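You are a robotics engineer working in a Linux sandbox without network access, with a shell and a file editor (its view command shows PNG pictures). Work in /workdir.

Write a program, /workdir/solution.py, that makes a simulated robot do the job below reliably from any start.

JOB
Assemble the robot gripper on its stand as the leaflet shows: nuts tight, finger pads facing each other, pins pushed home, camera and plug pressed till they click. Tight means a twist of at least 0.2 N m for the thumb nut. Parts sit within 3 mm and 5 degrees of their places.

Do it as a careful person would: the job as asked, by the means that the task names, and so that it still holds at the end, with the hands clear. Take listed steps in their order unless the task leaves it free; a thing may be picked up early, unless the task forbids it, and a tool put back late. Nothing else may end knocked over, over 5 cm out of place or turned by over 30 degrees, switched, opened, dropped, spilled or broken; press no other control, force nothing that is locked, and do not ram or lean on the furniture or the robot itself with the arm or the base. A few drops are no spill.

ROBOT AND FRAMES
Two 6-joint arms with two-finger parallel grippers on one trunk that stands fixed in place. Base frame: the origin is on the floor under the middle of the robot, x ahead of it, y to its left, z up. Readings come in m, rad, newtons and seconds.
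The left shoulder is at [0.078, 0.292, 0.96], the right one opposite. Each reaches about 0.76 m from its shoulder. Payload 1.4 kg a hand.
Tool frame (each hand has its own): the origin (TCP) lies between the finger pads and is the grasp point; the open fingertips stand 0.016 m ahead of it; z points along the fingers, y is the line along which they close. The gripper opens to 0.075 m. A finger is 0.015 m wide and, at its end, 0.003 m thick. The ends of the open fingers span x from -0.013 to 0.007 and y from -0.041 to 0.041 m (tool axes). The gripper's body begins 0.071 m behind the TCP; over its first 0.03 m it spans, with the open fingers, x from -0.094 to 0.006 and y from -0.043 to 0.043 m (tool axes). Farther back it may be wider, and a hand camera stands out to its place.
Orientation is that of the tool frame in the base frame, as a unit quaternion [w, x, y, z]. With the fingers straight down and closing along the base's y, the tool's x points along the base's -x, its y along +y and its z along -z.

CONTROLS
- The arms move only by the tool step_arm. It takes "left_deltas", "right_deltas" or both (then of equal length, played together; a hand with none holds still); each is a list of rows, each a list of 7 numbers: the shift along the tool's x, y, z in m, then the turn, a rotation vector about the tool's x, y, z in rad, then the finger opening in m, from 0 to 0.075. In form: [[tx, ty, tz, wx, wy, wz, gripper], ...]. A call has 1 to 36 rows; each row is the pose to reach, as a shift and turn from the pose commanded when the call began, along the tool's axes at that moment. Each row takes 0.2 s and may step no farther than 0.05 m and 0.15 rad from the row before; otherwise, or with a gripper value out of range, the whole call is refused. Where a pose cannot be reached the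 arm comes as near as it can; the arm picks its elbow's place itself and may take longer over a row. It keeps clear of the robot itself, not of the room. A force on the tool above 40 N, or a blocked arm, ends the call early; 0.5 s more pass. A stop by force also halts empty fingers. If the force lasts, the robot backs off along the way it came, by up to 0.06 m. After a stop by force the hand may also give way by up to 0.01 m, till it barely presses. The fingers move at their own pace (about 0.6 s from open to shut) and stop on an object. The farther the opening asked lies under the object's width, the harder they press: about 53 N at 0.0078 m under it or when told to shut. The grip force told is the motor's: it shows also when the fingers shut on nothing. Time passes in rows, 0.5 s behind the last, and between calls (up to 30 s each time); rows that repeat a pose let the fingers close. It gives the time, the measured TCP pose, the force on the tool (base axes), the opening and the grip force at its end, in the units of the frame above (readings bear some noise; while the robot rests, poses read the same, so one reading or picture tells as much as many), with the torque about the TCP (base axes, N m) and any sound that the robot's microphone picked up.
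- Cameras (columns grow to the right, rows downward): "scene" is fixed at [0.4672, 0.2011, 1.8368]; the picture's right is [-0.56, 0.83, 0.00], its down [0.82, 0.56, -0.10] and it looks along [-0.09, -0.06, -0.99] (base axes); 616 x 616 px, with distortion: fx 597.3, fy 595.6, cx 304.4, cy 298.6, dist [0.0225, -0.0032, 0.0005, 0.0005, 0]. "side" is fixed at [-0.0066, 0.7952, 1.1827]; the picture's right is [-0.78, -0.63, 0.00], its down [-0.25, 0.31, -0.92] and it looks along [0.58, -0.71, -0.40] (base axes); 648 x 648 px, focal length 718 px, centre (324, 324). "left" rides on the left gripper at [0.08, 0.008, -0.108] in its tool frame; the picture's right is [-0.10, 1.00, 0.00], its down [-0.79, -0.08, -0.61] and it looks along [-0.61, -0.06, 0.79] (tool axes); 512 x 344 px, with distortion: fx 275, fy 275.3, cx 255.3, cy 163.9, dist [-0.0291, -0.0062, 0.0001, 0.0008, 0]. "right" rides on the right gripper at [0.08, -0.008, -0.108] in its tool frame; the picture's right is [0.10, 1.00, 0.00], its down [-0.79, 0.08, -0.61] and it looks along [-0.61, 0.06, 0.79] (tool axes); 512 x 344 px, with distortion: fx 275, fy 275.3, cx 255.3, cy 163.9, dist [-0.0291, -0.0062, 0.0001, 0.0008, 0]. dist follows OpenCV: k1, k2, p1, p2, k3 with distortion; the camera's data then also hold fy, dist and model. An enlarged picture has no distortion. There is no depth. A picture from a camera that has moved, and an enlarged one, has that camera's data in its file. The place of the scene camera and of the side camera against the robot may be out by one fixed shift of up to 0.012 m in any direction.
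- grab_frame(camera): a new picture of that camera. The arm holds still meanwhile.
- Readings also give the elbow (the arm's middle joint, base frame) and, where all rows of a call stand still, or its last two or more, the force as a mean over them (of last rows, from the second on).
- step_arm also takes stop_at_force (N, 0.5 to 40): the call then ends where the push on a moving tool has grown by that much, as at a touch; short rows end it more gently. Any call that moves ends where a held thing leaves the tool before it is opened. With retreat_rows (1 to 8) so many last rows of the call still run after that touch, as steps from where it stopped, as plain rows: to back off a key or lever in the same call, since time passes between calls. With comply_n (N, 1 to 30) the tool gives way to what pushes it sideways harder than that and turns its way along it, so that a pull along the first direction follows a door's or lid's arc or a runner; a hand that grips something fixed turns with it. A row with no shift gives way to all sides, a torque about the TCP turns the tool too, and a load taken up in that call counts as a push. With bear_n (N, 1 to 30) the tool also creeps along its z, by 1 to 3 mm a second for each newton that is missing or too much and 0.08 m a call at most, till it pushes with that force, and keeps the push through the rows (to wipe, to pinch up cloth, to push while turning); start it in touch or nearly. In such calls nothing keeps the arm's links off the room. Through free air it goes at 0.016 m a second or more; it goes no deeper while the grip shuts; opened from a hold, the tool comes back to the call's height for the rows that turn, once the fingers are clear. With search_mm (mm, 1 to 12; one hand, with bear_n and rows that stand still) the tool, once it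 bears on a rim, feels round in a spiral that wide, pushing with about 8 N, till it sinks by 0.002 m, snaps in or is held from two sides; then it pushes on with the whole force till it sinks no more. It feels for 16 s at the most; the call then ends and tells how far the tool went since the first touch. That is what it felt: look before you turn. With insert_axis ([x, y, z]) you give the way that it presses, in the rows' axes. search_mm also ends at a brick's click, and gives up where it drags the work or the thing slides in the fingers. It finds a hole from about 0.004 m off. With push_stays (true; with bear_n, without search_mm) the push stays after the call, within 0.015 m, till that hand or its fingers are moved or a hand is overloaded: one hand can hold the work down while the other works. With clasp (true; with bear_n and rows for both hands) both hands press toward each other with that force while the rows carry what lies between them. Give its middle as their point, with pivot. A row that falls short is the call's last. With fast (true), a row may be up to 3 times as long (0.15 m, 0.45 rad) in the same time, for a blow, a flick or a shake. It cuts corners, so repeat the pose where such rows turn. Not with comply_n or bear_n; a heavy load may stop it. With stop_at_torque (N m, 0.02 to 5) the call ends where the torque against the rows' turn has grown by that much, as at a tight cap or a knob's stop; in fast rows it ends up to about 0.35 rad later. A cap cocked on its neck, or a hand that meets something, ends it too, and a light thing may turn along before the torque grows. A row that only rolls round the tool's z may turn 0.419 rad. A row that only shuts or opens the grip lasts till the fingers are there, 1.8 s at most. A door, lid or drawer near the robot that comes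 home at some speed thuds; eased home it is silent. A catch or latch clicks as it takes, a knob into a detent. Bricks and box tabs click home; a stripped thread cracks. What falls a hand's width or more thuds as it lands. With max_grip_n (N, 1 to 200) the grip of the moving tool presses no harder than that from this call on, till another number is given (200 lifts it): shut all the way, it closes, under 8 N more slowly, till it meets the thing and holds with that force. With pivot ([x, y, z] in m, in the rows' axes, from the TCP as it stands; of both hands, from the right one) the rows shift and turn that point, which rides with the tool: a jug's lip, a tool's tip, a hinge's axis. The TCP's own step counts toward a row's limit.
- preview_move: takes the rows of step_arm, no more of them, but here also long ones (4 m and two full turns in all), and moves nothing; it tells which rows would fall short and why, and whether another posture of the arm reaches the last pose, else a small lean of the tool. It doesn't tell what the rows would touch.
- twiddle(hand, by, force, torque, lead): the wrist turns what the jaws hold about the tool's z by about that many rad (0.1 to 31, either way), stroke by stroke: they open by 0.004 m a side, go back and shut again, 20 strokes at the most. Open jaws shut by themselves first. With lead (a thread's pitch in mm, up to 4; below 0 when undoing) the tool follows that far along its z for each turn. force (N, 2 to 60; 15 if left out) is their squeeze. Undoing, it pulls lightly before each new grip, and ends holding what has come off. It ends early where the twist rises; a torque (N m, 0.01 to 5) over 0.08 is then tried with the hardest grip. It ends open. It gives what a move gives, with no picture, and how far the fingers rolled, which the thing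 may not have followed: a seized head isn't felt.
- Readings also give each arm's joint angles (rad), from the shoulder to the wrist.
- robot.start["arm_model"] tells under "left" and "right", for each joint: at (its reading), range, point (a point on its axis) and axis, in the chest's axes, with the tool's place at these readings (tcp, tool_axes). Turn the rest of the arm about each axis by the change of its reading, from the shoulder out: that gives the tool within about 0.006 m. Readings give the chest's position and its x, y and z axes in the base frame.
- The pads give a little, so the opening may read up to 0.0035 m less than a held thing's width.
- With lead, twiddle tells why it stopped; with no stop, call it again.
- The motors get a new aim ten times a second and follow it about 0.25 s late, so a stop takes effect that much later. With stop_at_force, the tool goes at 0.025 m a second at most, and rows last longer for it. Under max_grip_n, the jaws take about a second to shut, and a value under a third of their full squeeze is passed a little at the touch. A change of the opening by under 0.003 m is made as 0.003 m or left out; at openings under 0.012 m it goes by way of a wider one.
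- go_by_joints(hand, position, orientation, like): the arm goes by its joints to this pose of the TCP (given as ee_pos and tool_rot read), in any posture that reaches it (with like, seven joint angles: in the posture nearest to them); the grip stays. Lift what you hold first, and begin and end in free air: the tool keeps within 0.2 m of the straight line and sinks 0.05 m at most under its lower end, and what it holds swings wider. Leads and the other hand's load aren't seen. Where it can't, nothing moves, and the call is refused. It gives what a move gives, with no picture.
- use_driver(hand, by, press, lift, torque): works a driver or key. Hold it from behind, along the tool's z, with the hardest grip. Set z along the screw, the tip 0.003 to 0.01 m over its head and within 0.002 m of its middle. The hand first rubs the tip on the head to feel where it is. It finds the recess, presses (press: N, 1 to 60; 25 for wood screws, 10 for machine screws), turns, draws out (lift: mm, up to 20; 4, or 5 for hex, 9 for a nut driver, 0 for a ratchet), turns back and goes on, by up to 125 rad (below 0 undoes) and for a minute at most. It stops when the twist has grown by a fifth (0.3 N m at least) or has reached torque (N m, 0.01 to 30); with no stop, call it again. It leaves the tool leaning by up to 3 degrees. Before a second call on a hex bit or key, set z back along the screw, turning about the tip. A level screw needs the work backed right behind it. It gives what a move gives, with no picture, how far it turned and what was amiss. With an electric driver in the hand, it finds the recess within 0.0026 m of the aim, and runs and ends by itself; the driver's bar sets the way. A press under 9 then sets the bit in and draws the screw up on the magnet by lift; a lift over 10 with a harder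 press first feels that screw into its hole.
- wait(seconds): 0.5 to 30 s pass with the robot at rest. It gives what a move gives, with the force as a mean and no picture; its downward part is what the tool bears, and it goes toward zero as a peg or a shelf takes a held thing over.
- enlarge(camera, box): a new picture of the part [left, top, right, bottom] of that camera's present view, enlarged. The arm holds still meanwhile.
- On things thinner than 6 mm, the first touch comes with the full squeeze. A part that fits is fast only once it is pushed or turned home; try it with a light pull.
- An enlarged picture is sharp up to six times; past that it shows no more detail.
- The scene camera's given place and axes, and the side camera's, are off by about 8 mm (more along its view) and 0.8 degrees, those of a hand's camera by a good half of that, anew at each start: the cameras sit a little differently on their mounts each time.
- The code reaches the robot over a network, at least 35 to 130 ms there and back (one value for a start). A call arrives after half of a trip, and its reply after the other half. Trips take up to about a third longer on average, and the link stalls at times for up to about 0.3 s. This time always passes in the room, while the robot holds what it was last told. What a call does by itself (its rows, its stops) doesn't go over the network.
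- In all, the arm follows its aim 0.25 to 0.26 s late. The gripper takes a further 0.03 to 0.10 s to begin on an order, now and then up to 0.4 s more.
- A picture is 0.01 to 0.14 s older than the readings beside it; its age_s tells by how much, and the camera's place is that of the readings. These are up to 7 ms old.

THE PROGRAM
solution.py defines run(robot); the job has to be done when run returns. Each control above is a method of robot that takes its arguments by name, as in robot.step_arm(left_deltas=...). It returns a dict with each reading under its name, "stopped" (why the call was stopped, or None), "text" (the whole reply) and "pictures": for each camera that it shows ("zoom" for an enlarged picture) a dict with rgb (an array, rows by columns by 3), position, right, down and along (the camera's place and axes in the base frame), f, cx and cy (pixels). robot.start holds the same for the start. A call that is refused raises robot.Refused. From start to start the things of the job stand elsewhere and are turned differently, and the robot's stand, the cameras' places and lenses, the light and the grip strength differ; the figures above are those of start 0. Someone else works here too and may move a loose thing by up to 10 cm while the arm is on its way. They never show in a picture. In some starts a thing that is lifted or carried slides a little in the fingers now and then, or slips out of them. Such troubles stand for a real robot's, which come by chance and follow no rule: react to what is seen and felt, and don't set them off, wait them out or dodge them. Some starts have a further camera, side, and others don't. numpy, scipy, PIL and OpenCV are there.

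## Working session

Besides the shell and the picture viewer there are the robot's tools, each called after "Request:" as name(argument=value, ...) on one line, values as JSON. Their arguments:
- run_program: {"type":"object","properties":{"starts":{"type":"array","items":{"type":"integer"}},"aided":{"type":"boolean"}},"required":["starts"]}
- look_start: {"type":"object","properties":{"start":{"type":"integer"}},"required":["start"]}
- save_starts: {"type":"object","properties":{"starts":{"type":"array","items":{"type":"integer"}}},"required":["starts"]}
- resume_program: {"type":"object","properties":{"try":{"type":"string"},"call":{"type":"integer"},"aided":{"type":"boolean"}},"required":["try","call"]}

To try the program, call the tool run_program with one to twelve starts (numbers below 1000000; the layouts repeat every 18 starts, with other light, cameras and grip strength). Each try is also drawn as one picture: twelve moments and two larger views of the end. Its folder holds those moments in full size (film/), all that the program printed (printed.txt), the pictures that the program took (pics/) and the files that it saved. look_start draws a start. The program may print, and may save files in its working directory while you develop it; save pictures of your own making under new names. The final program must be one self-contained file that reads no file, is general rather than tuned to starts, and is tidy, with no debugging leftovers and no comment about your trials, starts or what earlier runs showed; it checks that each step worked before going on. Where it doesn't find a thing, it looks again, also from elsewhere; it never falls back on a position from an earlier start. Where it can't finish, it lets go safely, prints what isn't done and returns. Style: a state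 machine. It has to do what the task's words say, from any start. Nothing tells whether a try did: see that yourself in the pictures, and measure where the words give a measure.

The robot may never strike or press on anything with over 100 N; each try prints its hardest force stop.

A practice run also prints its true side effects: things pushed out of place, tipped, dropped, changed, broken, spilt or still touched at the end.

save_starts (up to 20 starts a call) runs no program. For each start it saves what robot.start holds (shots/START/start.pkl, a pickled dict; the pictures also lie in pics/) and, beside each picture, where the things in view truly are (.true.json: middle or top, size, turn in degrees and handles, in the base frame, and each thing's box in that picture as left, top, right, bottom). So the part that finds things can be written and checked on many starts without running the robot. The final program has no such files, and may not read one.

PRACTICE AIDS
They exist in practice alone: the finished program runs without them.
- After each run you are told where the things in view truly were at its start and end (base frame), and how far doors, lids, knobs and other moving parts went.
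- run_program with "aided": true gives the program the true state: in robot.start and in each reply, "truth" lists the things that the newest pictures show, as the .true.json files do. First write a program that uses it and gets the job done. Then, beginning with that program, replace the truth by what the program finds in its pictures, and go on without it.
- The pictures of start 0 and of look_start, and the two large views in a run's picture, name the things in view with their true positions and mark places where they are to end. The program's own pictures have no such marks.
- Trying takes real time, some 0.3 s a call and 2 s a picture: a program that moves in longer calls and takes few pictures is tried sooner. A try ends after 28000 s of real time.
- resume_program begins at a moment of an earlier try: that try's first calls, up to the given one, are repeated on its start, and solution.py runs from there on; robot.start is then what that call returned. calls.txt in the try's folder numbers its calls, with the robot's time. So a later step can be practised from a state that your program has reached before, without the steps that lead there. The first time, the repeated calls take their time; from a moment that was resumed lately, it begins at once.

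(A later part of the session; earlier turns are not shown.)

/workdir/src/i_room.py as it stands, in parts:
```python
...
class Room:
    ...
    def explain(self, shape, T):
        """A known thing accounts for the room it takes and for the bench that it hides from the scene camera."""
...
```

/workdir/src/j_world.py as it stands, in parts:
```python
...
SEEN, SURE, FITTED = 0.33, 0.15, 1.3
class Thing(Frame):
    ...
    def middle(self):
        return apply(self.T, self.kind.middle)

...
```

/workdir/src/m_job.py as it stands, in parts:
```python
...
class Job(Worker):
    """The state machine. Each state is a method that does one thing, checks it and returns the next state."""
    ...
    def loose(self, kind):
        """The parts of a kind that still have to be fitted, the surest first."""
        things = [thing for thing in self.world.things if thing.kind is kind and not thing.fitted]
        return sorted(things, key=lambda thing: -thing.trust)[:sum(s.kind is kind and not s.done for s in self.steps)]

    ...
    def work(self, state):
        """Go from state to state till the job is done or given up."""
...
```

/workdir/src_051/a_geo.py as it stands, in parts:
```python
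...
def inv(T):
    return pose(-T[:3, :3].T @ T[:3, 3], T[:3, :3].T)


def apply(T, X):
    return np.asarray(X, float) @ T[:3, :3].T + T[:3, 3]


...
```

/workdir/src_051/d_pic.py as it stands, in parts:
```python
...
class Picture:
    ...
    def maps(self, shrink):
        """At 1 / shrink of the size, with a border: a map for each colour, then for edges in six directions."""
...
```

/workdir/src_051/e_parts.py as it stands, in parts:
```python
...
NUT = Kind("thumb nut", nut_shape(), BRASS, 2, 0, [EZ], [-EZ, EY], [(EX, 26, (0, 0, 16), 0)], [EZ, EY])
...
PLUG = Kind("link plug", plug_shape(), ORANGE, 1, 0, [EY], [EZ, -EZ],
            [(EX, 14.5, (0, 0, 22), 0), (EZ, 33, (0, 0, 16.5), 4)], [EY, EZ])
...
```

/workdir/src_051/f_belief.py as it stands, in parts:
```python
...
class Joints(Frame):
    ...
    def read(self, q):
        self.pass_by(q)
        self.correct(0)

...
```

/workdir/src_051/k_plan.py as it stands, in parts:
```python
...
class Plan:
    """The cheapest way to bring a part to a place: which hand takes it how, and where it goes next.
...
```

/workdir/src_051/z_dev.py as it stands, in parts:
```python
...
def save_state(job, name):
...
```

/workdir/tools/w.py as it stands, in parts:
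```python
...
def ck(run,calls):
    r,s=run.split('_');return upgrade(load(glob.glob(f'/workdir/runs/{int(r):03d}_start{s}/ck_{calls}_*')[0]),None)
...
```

View /workdir/v/m196.png

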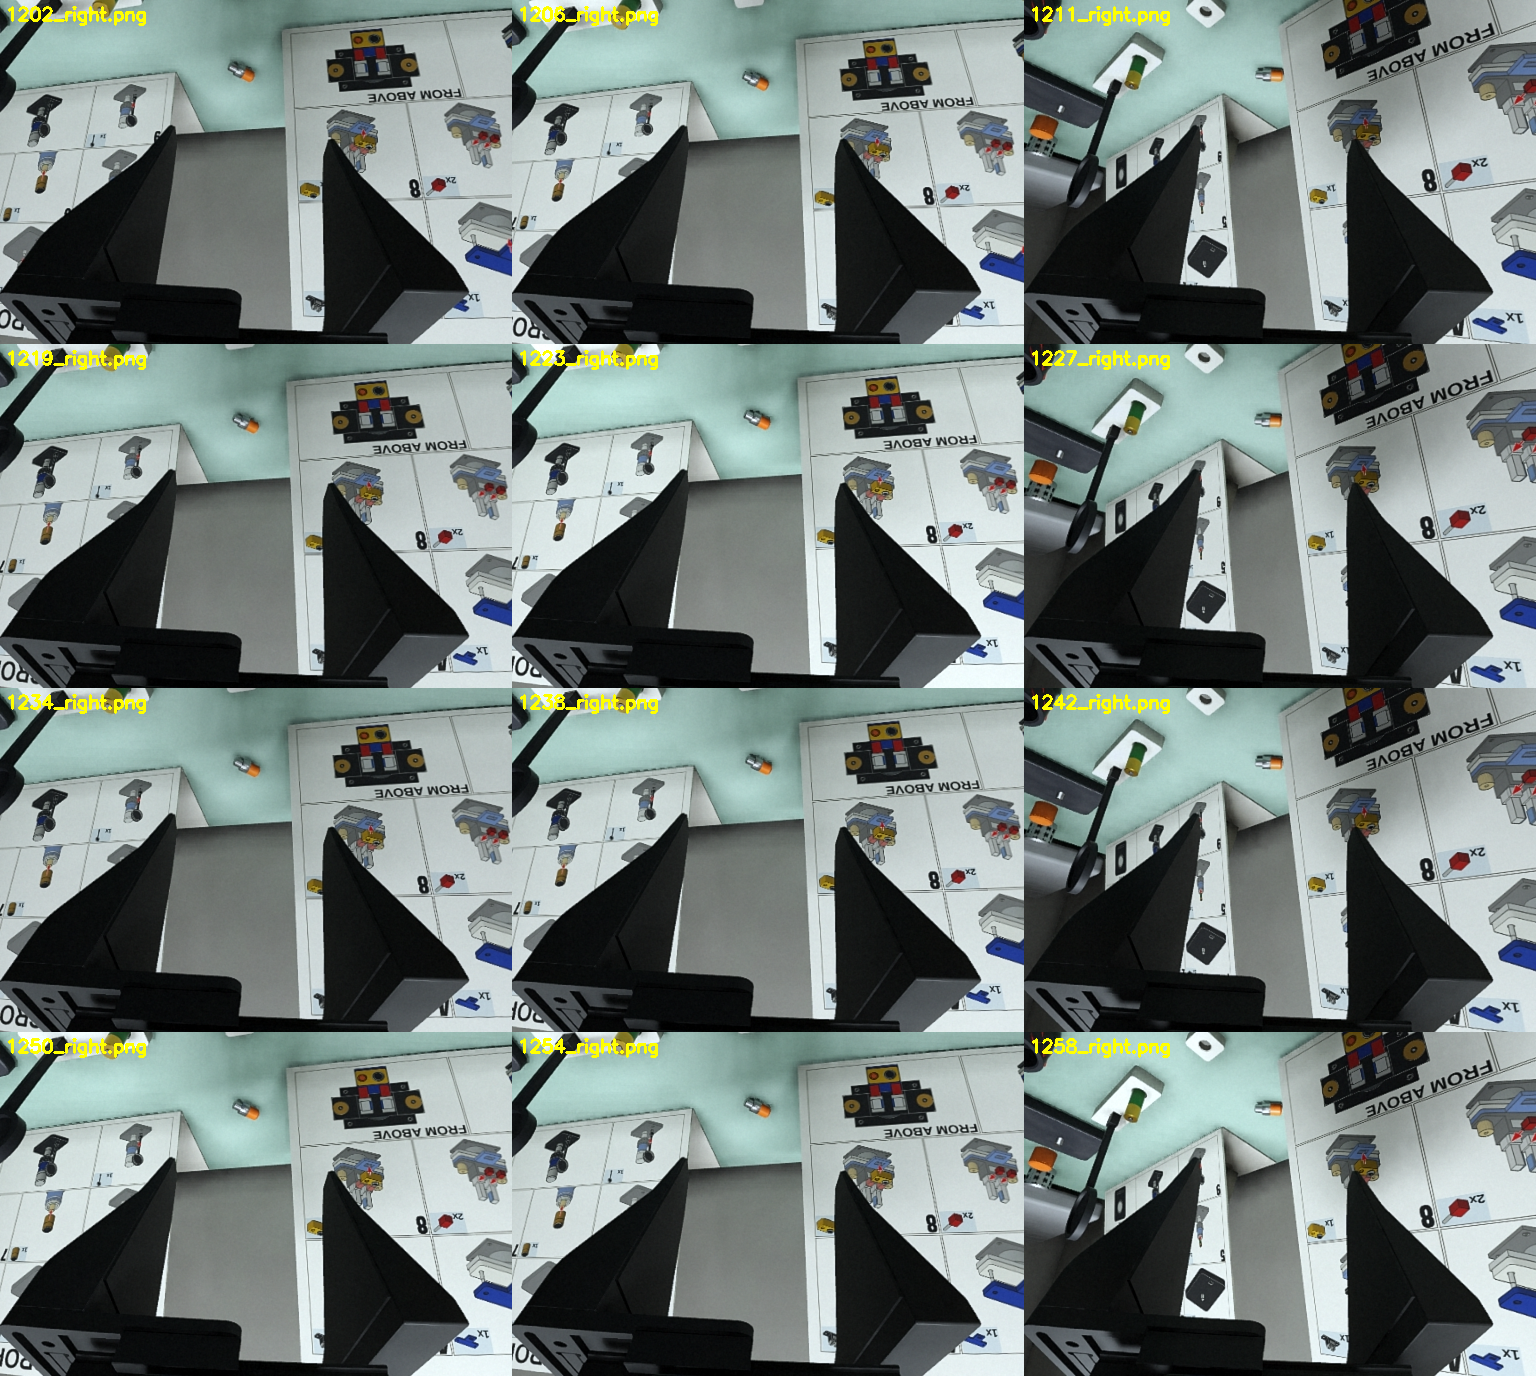

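```bash
cd /workdir; cat > exp.py <<'E'
job=Job(robot)
def until(j,s):
    if s.__name__!='choose': return False
    far = j.world.stand.middle[0]>0.51
    if far: return True
    return all(st.done for st in j.steps if st.kind is NUT)
DEV['until']=until
job.work(job.find_stand)
save_state(job,'end')
E
tools/build.sh; cat src/k_plan.py; python3 - <<'E'
L=[l.split() for l in open('runs/054_start190/calls.txt')]
s=''
for l in L:
    if 250<float(l[1])<950: s+= {'step_arm':'m','enlarge':'.','grab_frame':'G'}.get(l[3],'?') + (f"[{l[0]}:{l[1]}]" if int(l[0])%50==0 else '')
print(s)
E
```

```text
3053 solution.py


# ---------------------------------------------------------------- planning

GAP = 3.5 * MM


def shifted(way, T):
    return pose(way) @ T


def crowding(clearances, wanted):
    """What it costs to come as near as that to hard things and to piles."""
    hard, piles = clearances[:2]
    return (2 * ramp(hard, wanted, 0) ** 2 + 30 * ramp(hard, 1.5 * MM, -2 * MM) ** 2 + np.where(hard < -2 * MM, 1e3, 0)
            + 2 * ramp(piles, wanted, 0) ** 2 + 12 * ramp(piles, 0, -0.01) + 10 * ramp(piles, -0.01, -0.05))


def strain(room):
    """What it costs to come as near as that to the arm's limits."""
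    return np.where(room > 0.04, 1.2 * ramp(room, 0.25, 0.04) ** 2 + 4 * ramp(room, 0.1, 0.04) ** 2, 1e3)


def route(world, hand, goal, opening=0.0):
    """The corners of a clear way through the joints' space to some joint readings."""
    load = hand.held and apply(hand.held.local, hand.held.shape.cloud[::2])

    def leg(a, b):
        if (key := (a.tobytes(), b.tobytes())) not in legs:
            postures = hand.spaced([a, b], 0.015)
            hard, piles, top = world.clearance(*hand.balls(postures, max(opening, hand.opening), load), hand.held)
            costs = 1 + 6 * crowding((np.minimum(hard, top), piles), 0.03)
            if hand.held:
                costs += 3 * ~world.room.on_bench(hand.kinematics.frames(postures)[-1][:, :3, 3], 0.04)
            legs[key] = 0.015 * costs.sum()
        return legs[key]

    def ways_out(q):
        fold = np.array([q[0], *folded(0)[1:5], q[5]])
        lifted, room = hand.kinematics.solve(np.array([pose(EZ * h) for h in (0.04, 0.1)]) @ hand.kinematics.frames(q)[-1])
        ways = [[]] + [[q + s * (fold - q)] for s in (0.25, 0.5, 1)]
        return ways + [[lifted[0]] + way for way in ways[:3]] * bool(room[0] > 0.02) + [[lifted[1]]] * bool(room[1] > 0.02)

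    legs, best = {}, (np.inf, None)
    paths = [[hand.q, *out, *back[::-1], goal] for out in ways_out(hand.q) for back in ways_out(goal)]
    tips = [hand.kinematics.frames(np.array(path))[-1][:, :3, 3] for path in paths]
    lengths = [np.linalg.norm(np.diff(tip, axis=0), axis=1).sum() for tip in tips]
    for k in np.argsort(lengths):
        cost = 0.0
        for a, b in zip(paths[k], paths[k][1:]):
            cost += leg(a, b) if max(cost, lengths[k]) < best[0] else np.inf
        best = min(best, (cost, paths[k]), key=lambda entry: entry[0])
    log('route', len(best[1]), f'{best[0]:.1f}')
    return best[1]


def view_posture(world, hand, target, distance, azimuth=None):
    """Joint readings from which the hand's camera has a point in view (along an azimuth, if given), and a cost."""
    aim = rot(EY * -20 * DEG) @ EZ
    R = np.array([hand_down(yaw * DEG) @ rot(EY * tilt * DEG)
                  for yaw in range(-180, 180, 15) for tilt in range(-30, 25, 10)])
    scales = np.repeat([1, 1.2, 1.45, 1.75], len(R))
    T = np.tile(np.eye(4), (len(scales), 1, 1))
    T[:, :3, :3] = np.tile(R, (4, 1, 1))
    sight = T[:, :3, :3] @ aim
    T[:, :3, 3] = target - sight * distance * scales[:, None] - T[:, :3, :3] @ hand.mount[:3, 3]
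    q, room = hand.reach(T)
    cost = strain(room - 0.06) + 3 * (scales - 1) + 2 * (sight[:, 2] + 0.8) ** 2 + 0.1 * np.abs(q - hand.q).sum(1)
    if azimuth is not None:
        cost += 3 * np.linalg.norm(sight[:, :2] - 0.6 * rot(EZ * azimuth)[:2, 0], axis=1)
    order = np.argsort(cost)[:80]
    hard, piles, top = world.clearance(*hand.balls(q[order], OPEN))
    cost = cost[order] + 3 * crowding((np.minimum(hard - 0.02, top - 0.05), piles), 0.04)
    return q[order[cost.argmin()]], cost.min()


def way_out(world, thing):
    """How to lift a part: straight up, or first along the bench if something stands over it."""
    X = apply(thing.T, thing.shape.cloud[::3])
    ways = np.array([rot(EZ * k * 30 * DEG) @ EX * far * MM for far in (0, 8, 16, 24, 32) for k in range(12 if far else 1)])
    paths = [[X + way * s + EZ * h * MM for s, h in ((0.5, 4), (1, 4), (1, 15), (1, 25), (1, 35))] for way in ways]
    hard = world.clearance(np.reshape(paths, (len(ways), -1, 3)), 0.0, thing)[0]
    return ways[np.argmin(np.linalg.norm(ways, axis=1) / 0.01 + 20 * ramp(hard, 3 * MM, -6 * MM))] + EZ * 0.035


def span(shape, T):
    """The opening that takes in what lies between the jaws of a shape with the pose T in the tool's frame."""
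    x, y, z = apply(T, shape.cloud).T / MM
    within = (z < TIP + 1) & (x < 9) & (x > np.interp(-z, -JAW_LEVELS[:, 0], JAW_LEVELS[:, 1]) - 3)
    return 2 * np.abs(y[within]).max(initial=0) * MM


class Grasps:
    """Ways to hold a part: the tool's pose in its frame, the width, the way to draw back, a cost."""

    def __init__(self, kind, rows):
        self.pose, self.width, self.cost = (np.array(column) for column in zip(*rows))
        clouds = [apply(inv(G), kind.shape.cloud) for G in self.pose]
        nearest = np.array([X[np.abs(X[:, 0]) < 0.03, 2].min(initial=0.01) for X in clouds])
        self.back = ((TIP + 14) * MM - nearest).clip(0, 0.06)
        self.balls = np.array([apply(G, GRIPPER.balls(w + 2 * GAP)[:, :3]) for G, w, _ in rows], np.float32)
        self.radii = GRIPPER.balls(OPEN)[:, 3]


@functools.lru_cache(None)
def ways_to_hold(kind):
    rows = []
    for axis, width, middle, dislike in kind.grips:
        snug, wide = GRIPPER.balls((width + 2) * MM), GRIPPER.jaws((width + 14) * MM)
        for y in (axis, -axis):
            for turn in np.arange(36) * 10 * DEG:
                z = rot(y * turn) @ (EX if axis[2] else -EZ)
                grip = pose(np.array(middle) * MM, np.stack([np.cross(y, z), y, z], 1))
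                for depth in (3.5, 5, 7, 10, 13):
                    G = grip @ pose((EZ * (depth - TIP) - EX) * MM)
                    if (kind.shape.distance(apply(G, snug[:, :3])) - 1.5 * snug[:, 3]).min() > 0.3 * MM:
                        cramped = ramp(kind.shape.distance(apply(G, wide)).min(), 6.5 * MM, 0)
                        rows.append((G, width * MM, dislike + 1.2 * ramp(depth, 11, 3) ** 2 + 8 * cramped ** 2))
    return rows


def on_edge(kind, T):
    """Poses, tipped about a closing axis, from which a part that is let go settles into its rest T."""
    X = apply(T, kind.shape.cloud)
    foot, poses = X[X[:, 2] < BENCH + MM] - apply(T, kind.middle), []
    for way in [sign * grip[0] for grip in kind.grips for sign in (1, -1)]:
        if (foot @ np.cross(T[:3, :3] @ way, EZ)).max() > -0.55 * foot[0, 2]:
            U = T @ turned(way * 14 * DEG, kind.middle)
            poses.append(shifted(EZ * (BENCH - apply(U, kind.shape.cloud)[:, 2].min()), U))
    return poses


class Place:
    """Where a part may be taken or left: poses that come to the same, the way out, what to do there, costs.

    It can also be left in one of the `tipped` poses, but does not stay so.
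    """

    def __init__(self, poses, out, turns=(), push=0.0, cost=0.0, tipped=()):
        self.poses, self.steady, self.out, self.turns, self.push = [*poses, *tipped], len(poses), out, turns, push
        self.costs = np.append(np.broadcast_to(cost, len(poses)), [np.max(cost) + 3] * len(tipped))

    def tool_poses(self, T, G, back):
        """The tool at the place, on the way out with the part, drawn back without it, and turned."""
        at, drawn = T @ G, np.array(G)
        drawn[..., :3, 3] -= G[..., :3, 2] * np.asarray(back)[..., None]
        return np.stack([at, shifted(self.out, at), T @ drawn] + [T @ turned(EZ * a) @ G for a in self.turns], -3)


class Plan:
    """The cheapest way to bring a part to a place: which hand takes it how, and where it goes next.

    Where no grasp suits both ends, the part is set down once or twice on the way and taken anew. `ghosts` will
    be there by the time the part goes in; with `aside` it is set down first, out of their way.
    """

    def __init__(self, world, thing, step, banned=(), ghosts=(), aside=False):
        self.world, self.thing, self.step, self.banned, self.ghosts, self.aside = world, thing, step, banned, ghosts, aside
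        self.places, self.entries, self.cost, self.checked = [], [], np.zeros(0), np.zeros(0, bool)
        holder = next((hand for hand in world.hands if hand.held is thing), None)
        present = [(inv(thing.local), holder.opening + MM, 0)] if holder else []
        self.grasps = Grasps(thing.kind, ways_to_hold(thing.kind) + present)
        if holder:
            self.places.append(None)
            self.entries.append((0, world.hands.index(holder), len(self.grasps.pose) - 1, thing.T, True))
            self.cost, self.checked = np.zeros(1), np.ones(1, bool)
        elif thing.parent:
            self._add([step.place()])
        else:
            round_from_above = thing.kind.spin == 0 and abs(thing.T[2, 2]) > 0.9
            skews = np.array([0] if round_from_above else [0, 8, -8, 16, -16, 28, -28, 40, -40])
            T = thing.T @ turned(EZ * math.atan2(-thing.T[2, 0], thing.T[2, 1]) * (thing.kind.spin == 0))
            poses = [turned(EZ * skew * DEG, thing.middle) @ T @ twin for skew in skews for twin in thing.kind.twins()]
            self._add([Place(poses, way_out(world, thing), cost=np.repeat(skews, len(poses) // len(skews)) ** 2 / 80)])
        self._add([step.place()])
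        self.total, chain = self._search()
        for places in self._rests() if self.total > 6 and (holder or not thing.parent) else ():
            self._add(places)
            self.total, chain = self._search()
            if self.total < 25:
                break
        if chain:
            (_, hand, grasp, start, _), (place, _, _, self.end, _) = self.entries[chain[0]], self.entries[chain[1]]
            self.hand, self.final, self.skew = world.hands[hand], place == 1, inv(thing.T) @ start
            self.grasp, self.width, self.back = self.grasps.pose[grasp], self.grasps.width[grasp], self.grasps.back[grasp]

    def _add(self, places):
        grasps, costs = self.grasps, [self.cost]
        for place in places:
            for n, (T, extra) in enumerate(zip(place.poses, place.costs)):
                down = -grasps.pose[:, :3, 2] @ T[2, :3]
                ids = np.flatnonzero((down > -0.1) & (np.abs(grasps.pose[:, :3, 1] @ T[2, :3]) < 0.75))
                floor = min(BENCH - T[2, 3], (self.thing.shape.cloud @ T[2, :3]).min())
                top = (grasps.balls[ids] @ T[2, :3].astype(np.float32) - grasps.radii).min(1) - floor
                ids, top = ids[top > 0.4 * MM], top[top > 0.4 * MM]
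                if not len(ids):
                    continue
                poses = place.tool_poses(T, grasps.pose[ids], grasps.back[ids])
                base = (extra + grasps.cost[ids] / 2 + 0.6 * ramp(top, 3 * MM, 0) ** 2
                        + (8 if place.turns else 0.8) * (1 - down[ids]) + 6 * (grasps.pose[ids, :3, 1] @ T[2, :3]) ** 2)
                for k, hand in enumerate(self.world.hands):
                    q, room = hand.reach(poses)
                    cost = base + strain(room.min(1)) * (8 if place.turns else 3 if place.push else 1)
                    cost += 8 * ramp(q[..., 2].min(1) - hand.kinematics.crook, 0.55, 0.33) ** 2
                    if place.push:
                        cost += 4 * ramp(place.push * hand.lever(q[:, 0], T), 0.5 * WRIST, 2.5 * WRIST)
                    for other, tool in self.banned:
                        alike = np.abs(poses[:, 0, :3] - tool[:3]) < [0.3, 0.3, 0.3, 0.03]
                        cost += 3 * (other is hand) * alike.all((1, 2))
                    self.entries += [(len(self.places), k, g, T, n < place.steady) for g in ids[cost < 100]]
                    costs.append(cost[cost < 100])
            self.places.append(place)
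        self.cost = np.concatenate(costs)
        self.checked = np.concatenate([self.checked, np.zeros(len(self.cost) - len(self.checked), bool)])

    def _rests(self):
        """Free places on the bench to set the part down in, in batches that lie ever more within both hands' reach.

        In the last batch the part may be set down tipped, which lets the hand turn it farther.
        """
        world, kind, room = self.world, self.thing.kind, self.world.room
        cells = room.cells[::5, ::5]
        spots = apply(room.T, cells).reshape(-1, 3)
        free = np.minimum(*world.clearance(spots[:, None] + EZ * [[0.01], [0.04]], 0.0, self.thing, 0.08)[:2])
        beside = np.abs(cells.reshape(-1, 3)[:, :2] - [0, -0.025]) - [0.09, 0.075]
        free = np.minimum(free, np.linalg.norm(beside.clip(0), axis=1) + 0.01) - ~room.on_bench(spots, 0.008)
        inland = cells[..., 1].ravel() - room.low[1]
        near, far = np.sort([np.linalg.norm((spots - hand.kinematics.foot)[:, :2], axis=1) for hand in world.hands], 0)
        options = []
        for up in kind.set_downs:
            upright = abs(up[2]) == 1
            for k in range(1 if upright and not kind.spin else 12 // (kind.spin if upright else 1)):
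                yaw = heading(room.T[:3, 0]) + k * 30 * DEG
                X = apply(kind.resting(up, yaw, (0, 0)), kind.shape.cloud) @ room.T[:3, :2]
                footprint = np.zeros((21, 21), np.uint8)
                footprint[tuple(np.round(X.T / (5 * room.CELL) + 10).astype(int))] = 1
                fit = cv2.erode(free.reshape(cells.shape[:2]), footprint).ravel()
                brink = ramp(inland + X[:, 1].min() - X[:, 1].mean(), 0.06, 0.0)
                worth = fit.clip(None, 0.05) - 0.3 * (np.abs(near - 0.35) - 0.07).clip(0) - (fit < 0.005)
                options.append((up, yaw, worth, brink))
        for weight, tipping in ((0.1, False), (0.4, False), (1.0, False), (0.3, True)):
            places = []
            for up, yaw, worth, brink in options:
                left = worth - weight * (far - 0.45).clip(0)
                for caution in (0.03, 0) * 4:
                    if worth[best := (left - caution * brink).argmax()] > -0.5:
                        T, way = kind.resting(up, yaw, spots[best]), np.linalg.norm(spots - spots[best], axis=1)
                        poses = [T @ twin for twin in kind.twins()]
                        tipped = [U for T in poses if tipping for U in on_edge(kind, T)]
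                        places.append(Place(poses, EZ * 0.035, cost=2 + 1.5 * brink[best] ** 2, tipped=tipped))
                        left[way < 0.05] = worth[way < 0.015] = -1
            yield places

    def _search(self):
        """Find the cheapest chain of entries, checking for room only those that promise to be part of it."""
        if not self.entries:
            return np.inf, None
        place, hand, grasp = np.array([entry[:3] for entry in self.entries]).T
        hold, steady = hand * len(self.grasps.pose) + grasp, np.array([entry[4] for entry in self.entries])
        for _ in range(400):
            resting, rounds = np.where(np.arange(len(self.places)) == 0, 0, np.inf), []
            for k in range(3 if len(self.places) > 2 else 1):
                taken, held = np.where(steady, resting[place] + self.cost, np.inf), np.full(hold.max() + 1, np.inf)
                np.minimum.at(held, hold, taken)
                left, resting = held[hold] + self.cost, np.full(len(self.places), np.inf)
                np.minimum.at(resting, place, left)
                resting[:2 if self.aside and k == 0 else 1] = np.inf
                rounds.append((resting[1], taken, left))
            last = int(np.argmin([entry[0] for entry in rounds]))
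            if rounds[last][0] > 60:
                break
            chain, at = [], 1
            for _, taken, left in rounds[last::-1]:
                leave = np.where(place == at, left, np.inf).argmin()
                take = np.where(hold == hold[leave], taken, np.inf).argmin()
                chain, at = [take, leave] + chain, place[take]
            if self.checked[chain].all():
                return rounds[last][0], chain
            for k, entry in enumerate(chain):
                if not self.checked[entry]:
                    rivals = np.flatnonzero((place == place[entry]) & ~self.checked)
                    rivals = rivals[np.argsort(rounds[k // 2][2][rivals] if k % 2 else self.cost[rivals])[:8]]
                    self._check(np.union1d(rivals, entry))
        return np.inf, None

    def _unseen(self, hand, T, tool):
        """The share of the part at T that other things hide from the hand's camera."""
        solids = [solid for thing in (*self.world.things, *self.ghosts) if thing is not self.thing
                  and np.linalg.norm(thing.middle - T[:3, 3]) < 0.15 for solid in moved(thing.shape.solids, thing.T)]
        return hidden(apply(T, self.thing.shape.cloud[::3]), (tool @ hand.mount)[:3, 3], solids).mean()

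    def _at_seat(self, hand, T, tool, width):
        """What it costs if the camera sees the part poorly as it goes in, or if the jaws would pinch another too."""
        out, camera = pose(self.places[1].out * 0.8), (tool @ hand.mount)[:3, 3]
        end_on, from_below = unit(apply(inv(T), camera) - self.thing.kind.middle)[2], camera[2] < T[2, 3]
        jaws = apply(tool, GRIPPER.jaws(width - MM))
        pinched = self.world.clearance(jaws[None], 0.0, self.thing, ghosts=self.ghosts)[0][0] < 0
        return 8 * self._unseen(hand, out @ T, out @ tool) + 2 * ramp(end_on, 0.96, 0.995) + 2 * from_below + 1e3 * pinched

    def _check(self, ids):
        balls, shape = [], self.thing.shape
        for k in ids:
            place, hand, grasp, T, _ = self.entries[k]
            hand, opening = self.world.hands[hand], self.grasps.width[grasp] + 2 * GAP
            poses = self.places[place].tool_poses(T, self.grasps.pose[grasp], self.grasps.back[grasp])
            poses = np.concatenate([poses, [between(poses[0], other, 0.4) for other in poses[1:]]])
            if place == 0:
                opening += max(span(shape, inv(poses[0]) @ self.thing.T) - span(shape, inv(poses[0]) @ T), 0)
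                self.cost[k] += 1e3 * (opening > OPEN) + 3 * self._unseen(hand, T, poses[2])
            balls.append(hand.balls(hand.reach(poses)[0], opening, at=poses))
            if place == 1:
                self.cost[k] += self._at_seat(hand, T, poses[0], self.grasps.width[grasp])
            if place > 1:
                spot = apply(T, self.thing.shape.cloud)
                self.cost[k] += crowding(self.world.clearance(spot[None], 6 * MM, self.thing), 0.01)[0]
                self.cost[k] += 1e3 * (not self.world.room.on_bench(spot, 0.005).all())
        ghosts = () if self.aside and place == 0 else self.ghosts
        clear = self.world.clearance(np.concatenate([X for X, _ in balls]), balls[0][1], self.thing, ghosts=ghosts)
        turning = place == 1 and len(self.step.turns) > 0
        self.cost[ids] += crowding([d.reshape(len(ids), -1).min(1) for d in clear], 0.009) * (1 + 2 * turning)
        self.checked[ids] = True
m.mm.m.....m.....mmmmmm[400:264.3]mmmmmmmmmmmmmmmmmmmmmmmmmmmmmmmmmmmmmmmmmmmmmmmmmm[450:429.9]mmmmmmmmmmmmmm?mmmmmmmm?mmmmmm....mG.....m.m.mmmm?[500:516.8]mmmmmm....mG.....m.m.mmmm?mmmmmmmm....mG.....m.m.m[550:559.9]mmm?mmmmmmmm....mG.....m.mmm.mmmm?mmmmmm....mG....[600:609.1].m.m.mmmm?mmmmmmmm....mG.....m.m.mmm.m.mmmm?mmmmmm[650:657.6]mm..........mmmG....m.m.m.mm.m.....m.....m..mmmmmm[700:701.1]mmmmmmmmmmmmmmmmmmmmmmmmmmmmmmmmmmmmmmmmmmmmmmmmmm[750:855.4]mmmmmmmmmmmmmmmmmmmm?mmmmmmmm?mmmmmm....mG.....m.m[800:946.3].mm
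```

Request:
run_program(starts=[196,190])

```text
start 196: the program ran to its end; ended at 58 s after 164 calls; force stops 0; side effects: none; picture: runs/055_start196/film.png
truly, at the start (base frame, m): spacer plate middle [0.417, 0.162, 0.726], turned -85.0 degrees; camera bracket middle [0.46, -0.239, 0.725], turned -101.0 degrees; gripper body middle [0.503, 0.18, 0.753], turned -100.0 degrees; padded finger middle [0.55, 0.045, 0.754], turned 149.0 degrees; lock pin middle [0.555, -0.127, 0.727], turned -96.0 degrees; padded finger middle [0.555, 0.282, 0.754], turned -23.0 degrees; lock pin middle [0.576, -0.221, 0.727], turned -96.0 degrees; thumb nut middle [0.382, -0.046, 0.733], turned 111.0 degrees; thumb nut middle [0.421, -0.112, 0.733], turned -126.0 degrees; wrist camera middle [0.443, 0.029, 0.736], turned 5.0 degrees; link plug middle [0.665, -0.298, 0.727], turned 51.0 degrees; stem middle [0.43, -0.485, 0.744], turned -90.0 degrees; shock cradle middle [0.44, -0.405, 0.74], turned -90.0 degrees; water bottle middle [0.53, 0.55, 0.95], turned -90.0 degrees; pop shield middle [0.55, -0.459, 0.812], turned -90.0 degrees; cast foot middle [0.508, -0.59, 0.735], turned -90.0 degrees
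truly, at the end (base frame, m): spacer plate middle [0.417, 0.162, 0.726], turned -85.0 degrees; camera bracket middle [0.46, -0.239, 0.725], turned -101.0 degrees; gripper body middle [0.503, 0.18, 0.753], turned -100.0 degrees; padded finger middle [0.55, 0.045, 0.754], turned 149.0 degrees; lock pin middle [0.555, -0.127, 0.727], turned -96.0 degrees; padded finger middle [0.555, 0.282, 0.754], turned -23.0 degrees; lock pin middle [0.576, -0.221, 0.727], turned -96.0 degrees; thumb nut middle [0.382, -0.046, 0.733], turned 111.0 degrees; thumb nut middle [0.421, -0.112, 0.733], turned -126.0 degrees; wrist camera middle [0.443, 0.029, 0.736], turned 5.0 degrees; link plug middle [0.665, -0.298, 0.727], turned 51.0 degrees; shock cradle middle [0.44, -0.405, 0.74], turned -90.0 degrees; leaflet middle [0.68, -0.036, 0.867], turned -91.0 degrees; battery middle [0.55, -0.393, 0.749], turned -90.0 degrees; pop shield middle [0.55, -0.459, 0.812], turned -90.0 degrees; stem middle [0.43, -0.485, 0.744], turned -90.0 degrees
Not done: the spacer plate is not fitted.
Not done: the camera bracket is not fitted.
Not done: the gripper body is not fitted.
Not done: the thumb nut is not fitted.
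Not done: the thumb nut is not fitted.
Not done: the padded finger is not fitted.
Not done: the padded finger is not fitted.
Not done: the lock pin is not fitted.
Not done: the lock pin is not fitted.
Not done: the wrist camera is not fitted.
Not done: the link plug is not fitted.

start 190: the program ran to its end; ended at 787 s after 632 calls; force stops 0; side effects: none; picture: runs/055_start190/film.png
truly, at the start (base frame, m): spacer plate middle [0.364, 0.149, 0.726], turned -87.0 degrees; camera bracket middle [0.364, -0.193, 0.725], turned -127.0 degrees; gripper body middle [0.445, 0.155, 0.753], turned -91.0 degrees; padded finger middle [0.337, 0.298, 0.754], turned -155.0 degrees; lock pin middle [0.496, -0.071, 0.727], turned -84.0 degrees; padded finger middle [0.552, 0.019, 0.754], turned 91.0 degrees; lock pin middle [0.547, -0.127, 0.727], turned -86.0 degrees; thumb nut middle [0.395, -0.013, 0.733], turned -71.0 degrees; thumb nut middle [0.557, 0.07, 0.733], turned -162.0 degrees; wrist camera middle [0.613, 0.314, 0.736], turned 33.0 degrees; link plug middle [0.486, -0.134, 0.727], turned 161.0 degrees; water bottle middle [0.48, 0.6, 0.95], turned -90.0 degrees; bottle cap middle [0.48, 0.6, 1.048], turned -90.0 degrees; shock cradle middle [0.39, -0.355, 0.74], turned -90.0 degrees; battery middle [0.5, -0.343, 0.749], turned -90.0 degrees; pop shield middle [0.5, -0.409, 0.812], turned -90.0 degrees
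truly, at the end (base frame, m): spacer plate middle [0.485, 0.01, 0.768], turned -90.0 degrees; camera bracket middle [0.458, 0.01, 0.779], turned -90.0 degrees; gripper body middle [0.485, 0.01, 0.817], turned -90.0 degrees; padded finger middle [0.337, 0.298, 0.754], turned -155.0 degrees; lock pin middle [0.496, -0.071, 0.727], turned -84.0 degrees; padded finger middle [0.552, 0.019, 0.754], turned 91.0 degrees; lock pin middle [0.547, -0.127, 0.727], turned -86.0 degrees; thumb nut middle [0.485, -0.047, 0.805], turned -44.0 degrees; thumb nut middle [0.485, 0.067, 0.805], turned 155.0 degrees; wrist camera middle [0.613, 0.314, 0.736], turned 33.0 degrees; link plug middle [0.486, -0.134, 0.727], turned 161.0 degrees; leaflet middle [0.669, 0.01, 0.867], turned -90.0 degrees; battery middle [0.5, -0.343, 0.749], turned -90.0 degrees; shock cradle middle [0.39, -0.355, 0.74], turned -90.0 degrees; pop shield middle [0.5, -0.409, 0.812], turned -90.0 degrees; bottle cap middle [0.48, 0.6, 1.048], turned -90.0 degrees
The spacer plate is in its seat.
The camera bracket is in its seat.
The gripper body is in its seat.
The thumb nut is in its seat.
The thumb nut is in its seat.
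Not done: the padded finger is not fitted.
Not done: the padded finger is not fitted.
Not done: the lock pin is not fitted.
Not done: the lock pin is not fitted.
Not done: the wrist camera is not fitted.
Not done: the link plug is not fitted.
```

```bash
cd /workdir; cp solution_054.py solution.py; grep -n "at twist\|at range\|STOP\|STATE\|at stroke.*True" runs/055_start190/log.txt | sed -n '/STATE screw/,$p' | cut -c1-170 | tail -70; cat tools/replan.py; ls runs/055_start196
```

```text
464:[406|510] STATE screw
465:[406|510] at range -34 34
589:[469|825]    mv l 11 [ 6.7  0.8  6.3 36.1  0.6 60.   0. ] {'stop_at_torque': np.float64(0.3)} F [3.8, -0.3, 1.5] M [-0.01, 0.09, -0.03] o 24.6 55.6 STOP stopped in ro
592:[471|831] at twist [-0.5, -0.47, 0.27] 2.2
594:[472|835] at twist [-0.56, -0.31, 0.29] 4.4
596:[473|838] at twist [-0.14, -0.01, 0.17] 7.4
598:[474|842] at twist [-0.38, -0.08, 0.27] 10.3
600:[475|848] at twist [-0.3, -0.03, 0.2] 13.5
604:[477|865]    mv l 11 [ 3.9  7.3  8.4 34.5  0.6 60.   0. ] {'stop_at_torque': np.float64(0.3)} F [2.7, -2.0, 1.4] M [0.06, -0.12, -0.04] o 25.1 56.3 STOP stopped in ro
607:[479|870] at twist [0.01, 0.0, 0.18] 0.8
609:[480|873] at twist [0.18, -0.04, 0.15] 3.8
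611:[481|876] at twist [0.14, -0.33, 0.28] 6.7
613:[482|878] at twist [0.12, -0.62, 0.58] 9.8
614:[482|878] at stroke 27 True [-4.2  0.  -1.7 -0.5  1.4  7.4]
617:[484|882] STATE release
620:[486|885] STATE check
628:[490|887] STATE choose
638:[496|898] STATE take
661:[512|927] STATE carry
665:[513|928] STATE bring
675:[519|937] STATE enter
700:[533|951] STATE screw
701:[533|951] at range -34 29
841:[604|1277]    mv r 11 [-11.   -2.3  -2.3  32.6  -1.7  55.1   0. ] {'stop_at_torque': np.float64(0.3)} F [-2.3, -1.9, -1.2] M [0.13, -0.06, -0.02] o 25.1 55.6 STOP sto
844:[606|1282] at twist [0.34, -0.46, 0.13] 1.1
846:[607|1284] at twist [0.24, -0.34, 0.18] 3.6
848:[608|1287] at twist [0.09, -0.17, 0.24] 6.8
850:[609|1290] at twist [0.07, -0.24, 0.23] 9.6
852:[610|1293] at twist [-0.07, 0.08, 0.32] 13.2
857:[613|1307]    mv r 11 [-10.4   2.    1.   32.7  -2.2  55.5   0. ] {'stop_at_torque': np.float64(0.3)} F [-2.1, -1.0, -0.6] M [0.03, 0.1, -0.04] o 24.6 56.2 STOP stopp
860:[615|1313] at twist [-0.08, 0.21, 0.37] 1.4
862:[616|1316] at twist [-0.12, 0.05, 0.36] 4.1
864:[617|1319] at twist [-0.12, 0.13, 0.37] 7.1
866:[618|1323] at twist [-0.1, -0.04, 0.31] 10.4
868:[619|1326] at twist [-0.13, 0.15, 0.28] 13.7
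873:[622|1343]    mv r 11 [-9.8 -0.4 -2.5 32.9 -2.2 55.   0. ] {'stop_at_torque': np.float64(0.3)} F [-5.7, -2.6, -1.9] M [0.02, 0.07, -0.07] o 24.6 56.2 STOP stopped in 
876:[624|1349] at twist [-0.26, 0.54, 0.45] 1.0
877:[624|1349] at stroke 2 True [ 0.7  0.3 -1.   0.6 -0.1 26.4]
880:[626|1352] STATE release
883:[628|1355] STATE check
890:[632|1358] STATE choose
# replan.py: redo the non-final plans of run 043
exec(open('/workdir/tools/w.py').read())
import re
for d in sorted(glob.glob('/workdir/runs/043_start*')):
    if d.endswith(('128','134')): continue
    run='43_'+d.split('start')[1];out=[];c=None
    for l in open(d+'/log.txt'):
        if 'STATE choose' in l: c=int(l[1:].split('|')[0])
        m=re.search(r'PLAN (\w+ \w+) (\w+) (\S+) False .*\[([^\]]*)\]\s*$',l)
        if m:
            job=ck(run,c);w=job.world;[w.room.explain(t.shape,t.T) for t in w.things if t.trust>SURE]
            todo=[s for s in job.steps if not s.done]
            p=min((Plan(w,t,s,job.banned) for t in job.loose(todo[0].kind) for s in todo if s.kind is t.kind),key=lambda p:p.total)
            if p.final: p=job.move_aside() or p
            e=lambda X:(apply(inv(w.room.T),X)[1]-w.room.low[1])*100
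            out.append(f"{m[1].split()[1]} {e(np.array(m[4].split(),float)):.0f}>{'F' if p.final else round(e(p.end[:3,3]))} ({m[3]}>{p.total:.1f})")
    print(run,', '.join(out),flush=True)
calls.txt
ck_164_choose.pkl
ck_164_end.pkl
film
film.png
log.txt
moves.pkl
ov
pics
printed.txt
solution.py
```

```bash
cd /workdir; export OMP_NUM_THREADS=1; cat tools/w.py; grep -n "NUT" src/l_steps.py; grep -n "^PLUG" -A8 src/e_parts.py; grep -n "def clearance" -A28 src/j_world.py; cat > tools/nook.py <<'E'
exec(open('/workdir/tools/w.py').read())
job=ck('55_196',164);w=job.world;r=w.room
[w.room.explain(t.shape,t.T) for t in w.things if t.trust>SURE]
t=job.loose(PLUG)[0];print(t.middle,t.trust,apply(inv(r.T),t.middle),r.low,r.high)
t0=time.time();p=Plan(w,t,job.steps[-1]);print(p.total,time.time()-t0,len(p.entries))
pl=np.array([e[0] for e in p.entries]);i0=np.flatnonzero(pl==0);print(len(i0),p.checked[i0].sum(),np.sort(p.cost[i0])[:10],np.sort(p.cost[i0][p.checked[i0]])[:5])
im=np.dstack([r.maps[0]<0,r.floor,r.leaflet]).astype(np.uint8)*200
a=((apply(inv(r.T),t.middle)-r.LOW)[:2]/r.CELL).astype(int);cv2.circle(im,(int(a[1]),int(a[0])),4,(255,255,255),-1)
cv2.imwrite('/workdir/v/nook.png',cv2.resize(im.transpose(1,0,2)[::-1],None,fx=1.6,fy=1.6,interpolation=0))
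E
timeout 200 python3 tools/nook.py
```

```text
import sys; sys.path.insert(0,'/workdir/tools')
def log(*a): pass
exec(open('/workdir/tools/dev.py').read())
src=open('/workdir/src/z_dev.py').read();exec(src[src.index('def upgrade'):src.index('def run(')])
def ck(run,calls):
    r,s=run.split('_');return upgrade(load(glob.glob(f'/workdir/runs/{int(r):03d}_start{s}/ck_{calls}_*')[0]),None)
def chain_of(p):
    tot,chain=p._search();print('total',round(tot,1))
    for k in chain or []: print(why(p,k), 'at',p.entries[k][3][:3,3],'up',p.entries[k][3][2,:3].round(1))
def best(p,pl,n=5,skew0=False):
    ids=np.array([k for k,e in enumerate(p.entries) if e[0]==pl and (not skew0 or apart(e[3],p.thing.T)<1e-4 or any(apart(e[3],p.thing.T@t)<1e-4 for t in p.thing.kind.twins()))],int)
    un=ids[~p.checked[ids]]
    for k in range(0,len(un),50): p._check(un[k:k+50])
    print(' place',pl,len(ids))
    for k in ids[np.argsort(p.cost[ids])[:n]]: print(why(p,k))
def last(run,k=-2):
    r,s=run.split('_')
    fs=sorted(glob.glob(f'/workdir/runs/{int(r):03d}_start{s}/ck_*'),key=lambda f:int(f.split('ck_')[1].split('_')[0]))
    job=upgrade(load(fs[k]),None);w=job.world
    [w.room.explain(t.shape,t.T) for t in w.things if t.trust>SURE]
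    return job,w
def moves(run):
    r,s=run.split('_');f=open(f'/workdir/runs/{int(r):03d}_start{s}/moves.pkl','rb');L={}
    while True:
        try: m=pickle.load(f);L[m['call']]=m
        except EOFError: return L
def after(run,call):
    r,s=run.split('_');ns=sorted(int(f.split('ck_')[1].split('_')[0]) for f in glob.glob(f'/workdir/runs/{int(r):03d}_start{s}/ck_*'))
    return ck(run,min(n for n in ns if n>=call))
def near(run,call,job=None):
    job=job or after(run,call);w=job.world;m=moves(run)[call];h=w.hands[m['hand']=='right'];h.joints.read(m['q'])
    X,r=h.balls(m['q'][None],m['o'],at=h.tool.T[None]);X=X[0]
    print(run,call,'q',m['q'],'aim-q',((m['aims'][-1]-m['q'])*1e3).round());print(h.tool.T[:3])
    print([(t.kind.name,round(float((d:=t.shape.distance(apply(inv(t.T),X))-r).min())*1e3,1),int(d.argmin())) for t in w.things if (t.shape.distance(apply(inv(t.T),X))-r).min()<0.03],'top',round((X[:,2]-r).min()-BENCH,4),(X[:,2]-r).argmin(),[round(float((d-r).min()),3) for d in w.room.distances(X)],round((to_trunk(X)-r).min(),3))
    return job
def pic(f):
    from PIL import Image
    j=json.load(open(f[:-3]+'json'));j['rgb']=np.array(Image.open(f).convert('RGB'));return Picture(j)
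def picture_at(run,call):
    L=[l.split() for l in open(f'/workdir/runs/{run}/calls.txt')]
    n=sum(1 for l in L if l[0].isdigit() and int(l[0])<=call and l[3] in('enlarge','grab_frame'))
    fs=sorted((f for f in glob.glob(f'/workdir/runs/{run}/pics/*.png') if '/000_' not in f),key=lambda f:int(f.split('/')[-1].split('_')[0]))
    return pic(fs[n-1])
38:    nuts = [Step(NUT, stand, (x, 0, 71.5), 12, 4, turns=(-0.45, 0.45)) for x in (-57, 57)]
128:PLUG = Kind("link plug", plug_shape(), ORANGE, 1, 0, [EY], [EZ, -EZ],
129-            [(EX, 14.5, (0, 0, 22), 0), (EZ, 33, (0, 0, 16.5), 4)], [EY, EZ])
130-COLLAR = Shape().rod(20, 30.9, 31, METAL, ends=(0, 1), creases=(0, 1, 0))
131-OVER = turned(EX * math.pi, EZ * 15.5 * MM)
132-LOOKALIKES = [[BRACKET], [BODY], [TRAY, SPACER], [CAMERA], [PIN], [HOLDER, NUT], [PLUG], [FINGER]]
292:    def clearance(self, X, radii, but=None, within=0.03, ghosts=()):
293-        """For rows of balls: each row's least distance to hard things, to piles and to the bench top."""
294-        flat = X.reshape(-1, 3)
295-        hard, piles = self.room.distances(flat)
296-        hard = np.minimum(hard, to_trunk(flat))
297-        low, high = flat.min(0) - 0.09, flat.max(0) + 0.09
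298-        reach = np.broadcast_to(radii, X.shape[:-1]).ravel() + within
299-        for thing in (*self.things, *ghosts):
300-            middle, radius = thing.middle, thing.kind.radius
301-            if thing is not but and (middle + radius > low).all() and (middle - radius < high).all():
302-                near = np.flatnonzero(((flat - middle) ** 2).sum(1) < (radius + reach) ** 2)
303-                hard[near] = np.minimum(hard[near], thing.shape.distance(apply(inv(thing.T), flat[near])))
304-        return [(d.reshape(X.shape[:-1]) - radii).min(-1) for d in (hard, piles, flat[:, 2] - BENCH)]
305-
306-
307-class Votes:
308-    """Where a shiny part stands upright. It mirrors the bench and may hardly show in a picture, so views are added up."""
309-
310-    TILE, TURNS = 10, 12
311-
312-    def __init__(self, world, kind):
313-        self.world, self.kind, self.spots = world, kind, apply(world.room.T, world.room.cells[::2, ::2])
314-        self.total, self.count = np.zeros((2, *self.spots.shape[:2], self.TURNS))
315-        middles = self.spots.reshape(-1, 3) + EZ * kind.size[2] / 2
316-        free = world.room.on_bench(middles) & (world.room.distances(middles)[0] > 0)
317-        self.untried = free.reshape(self.spots.shape[:2])
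318-
319-    def _standing(self, turn, spot):
320-        return self.kind.resting(EZ, 2 * math.pi * turn / self.TURNS, spot)
[ 0.672 -0.305  0.727] 0.27975168367627623 [0.259 0.13  0.007] [-0.367 -0.183] [0.443 0.255]
52.40538891077911 16.046128034591675 358575
298 298 [41.752 41.754 41.754 41.761 41.761 41.771 41.771 41.786 41.786 41.8  ] [41.752 41.754 41.754 41.761 41.761]
```

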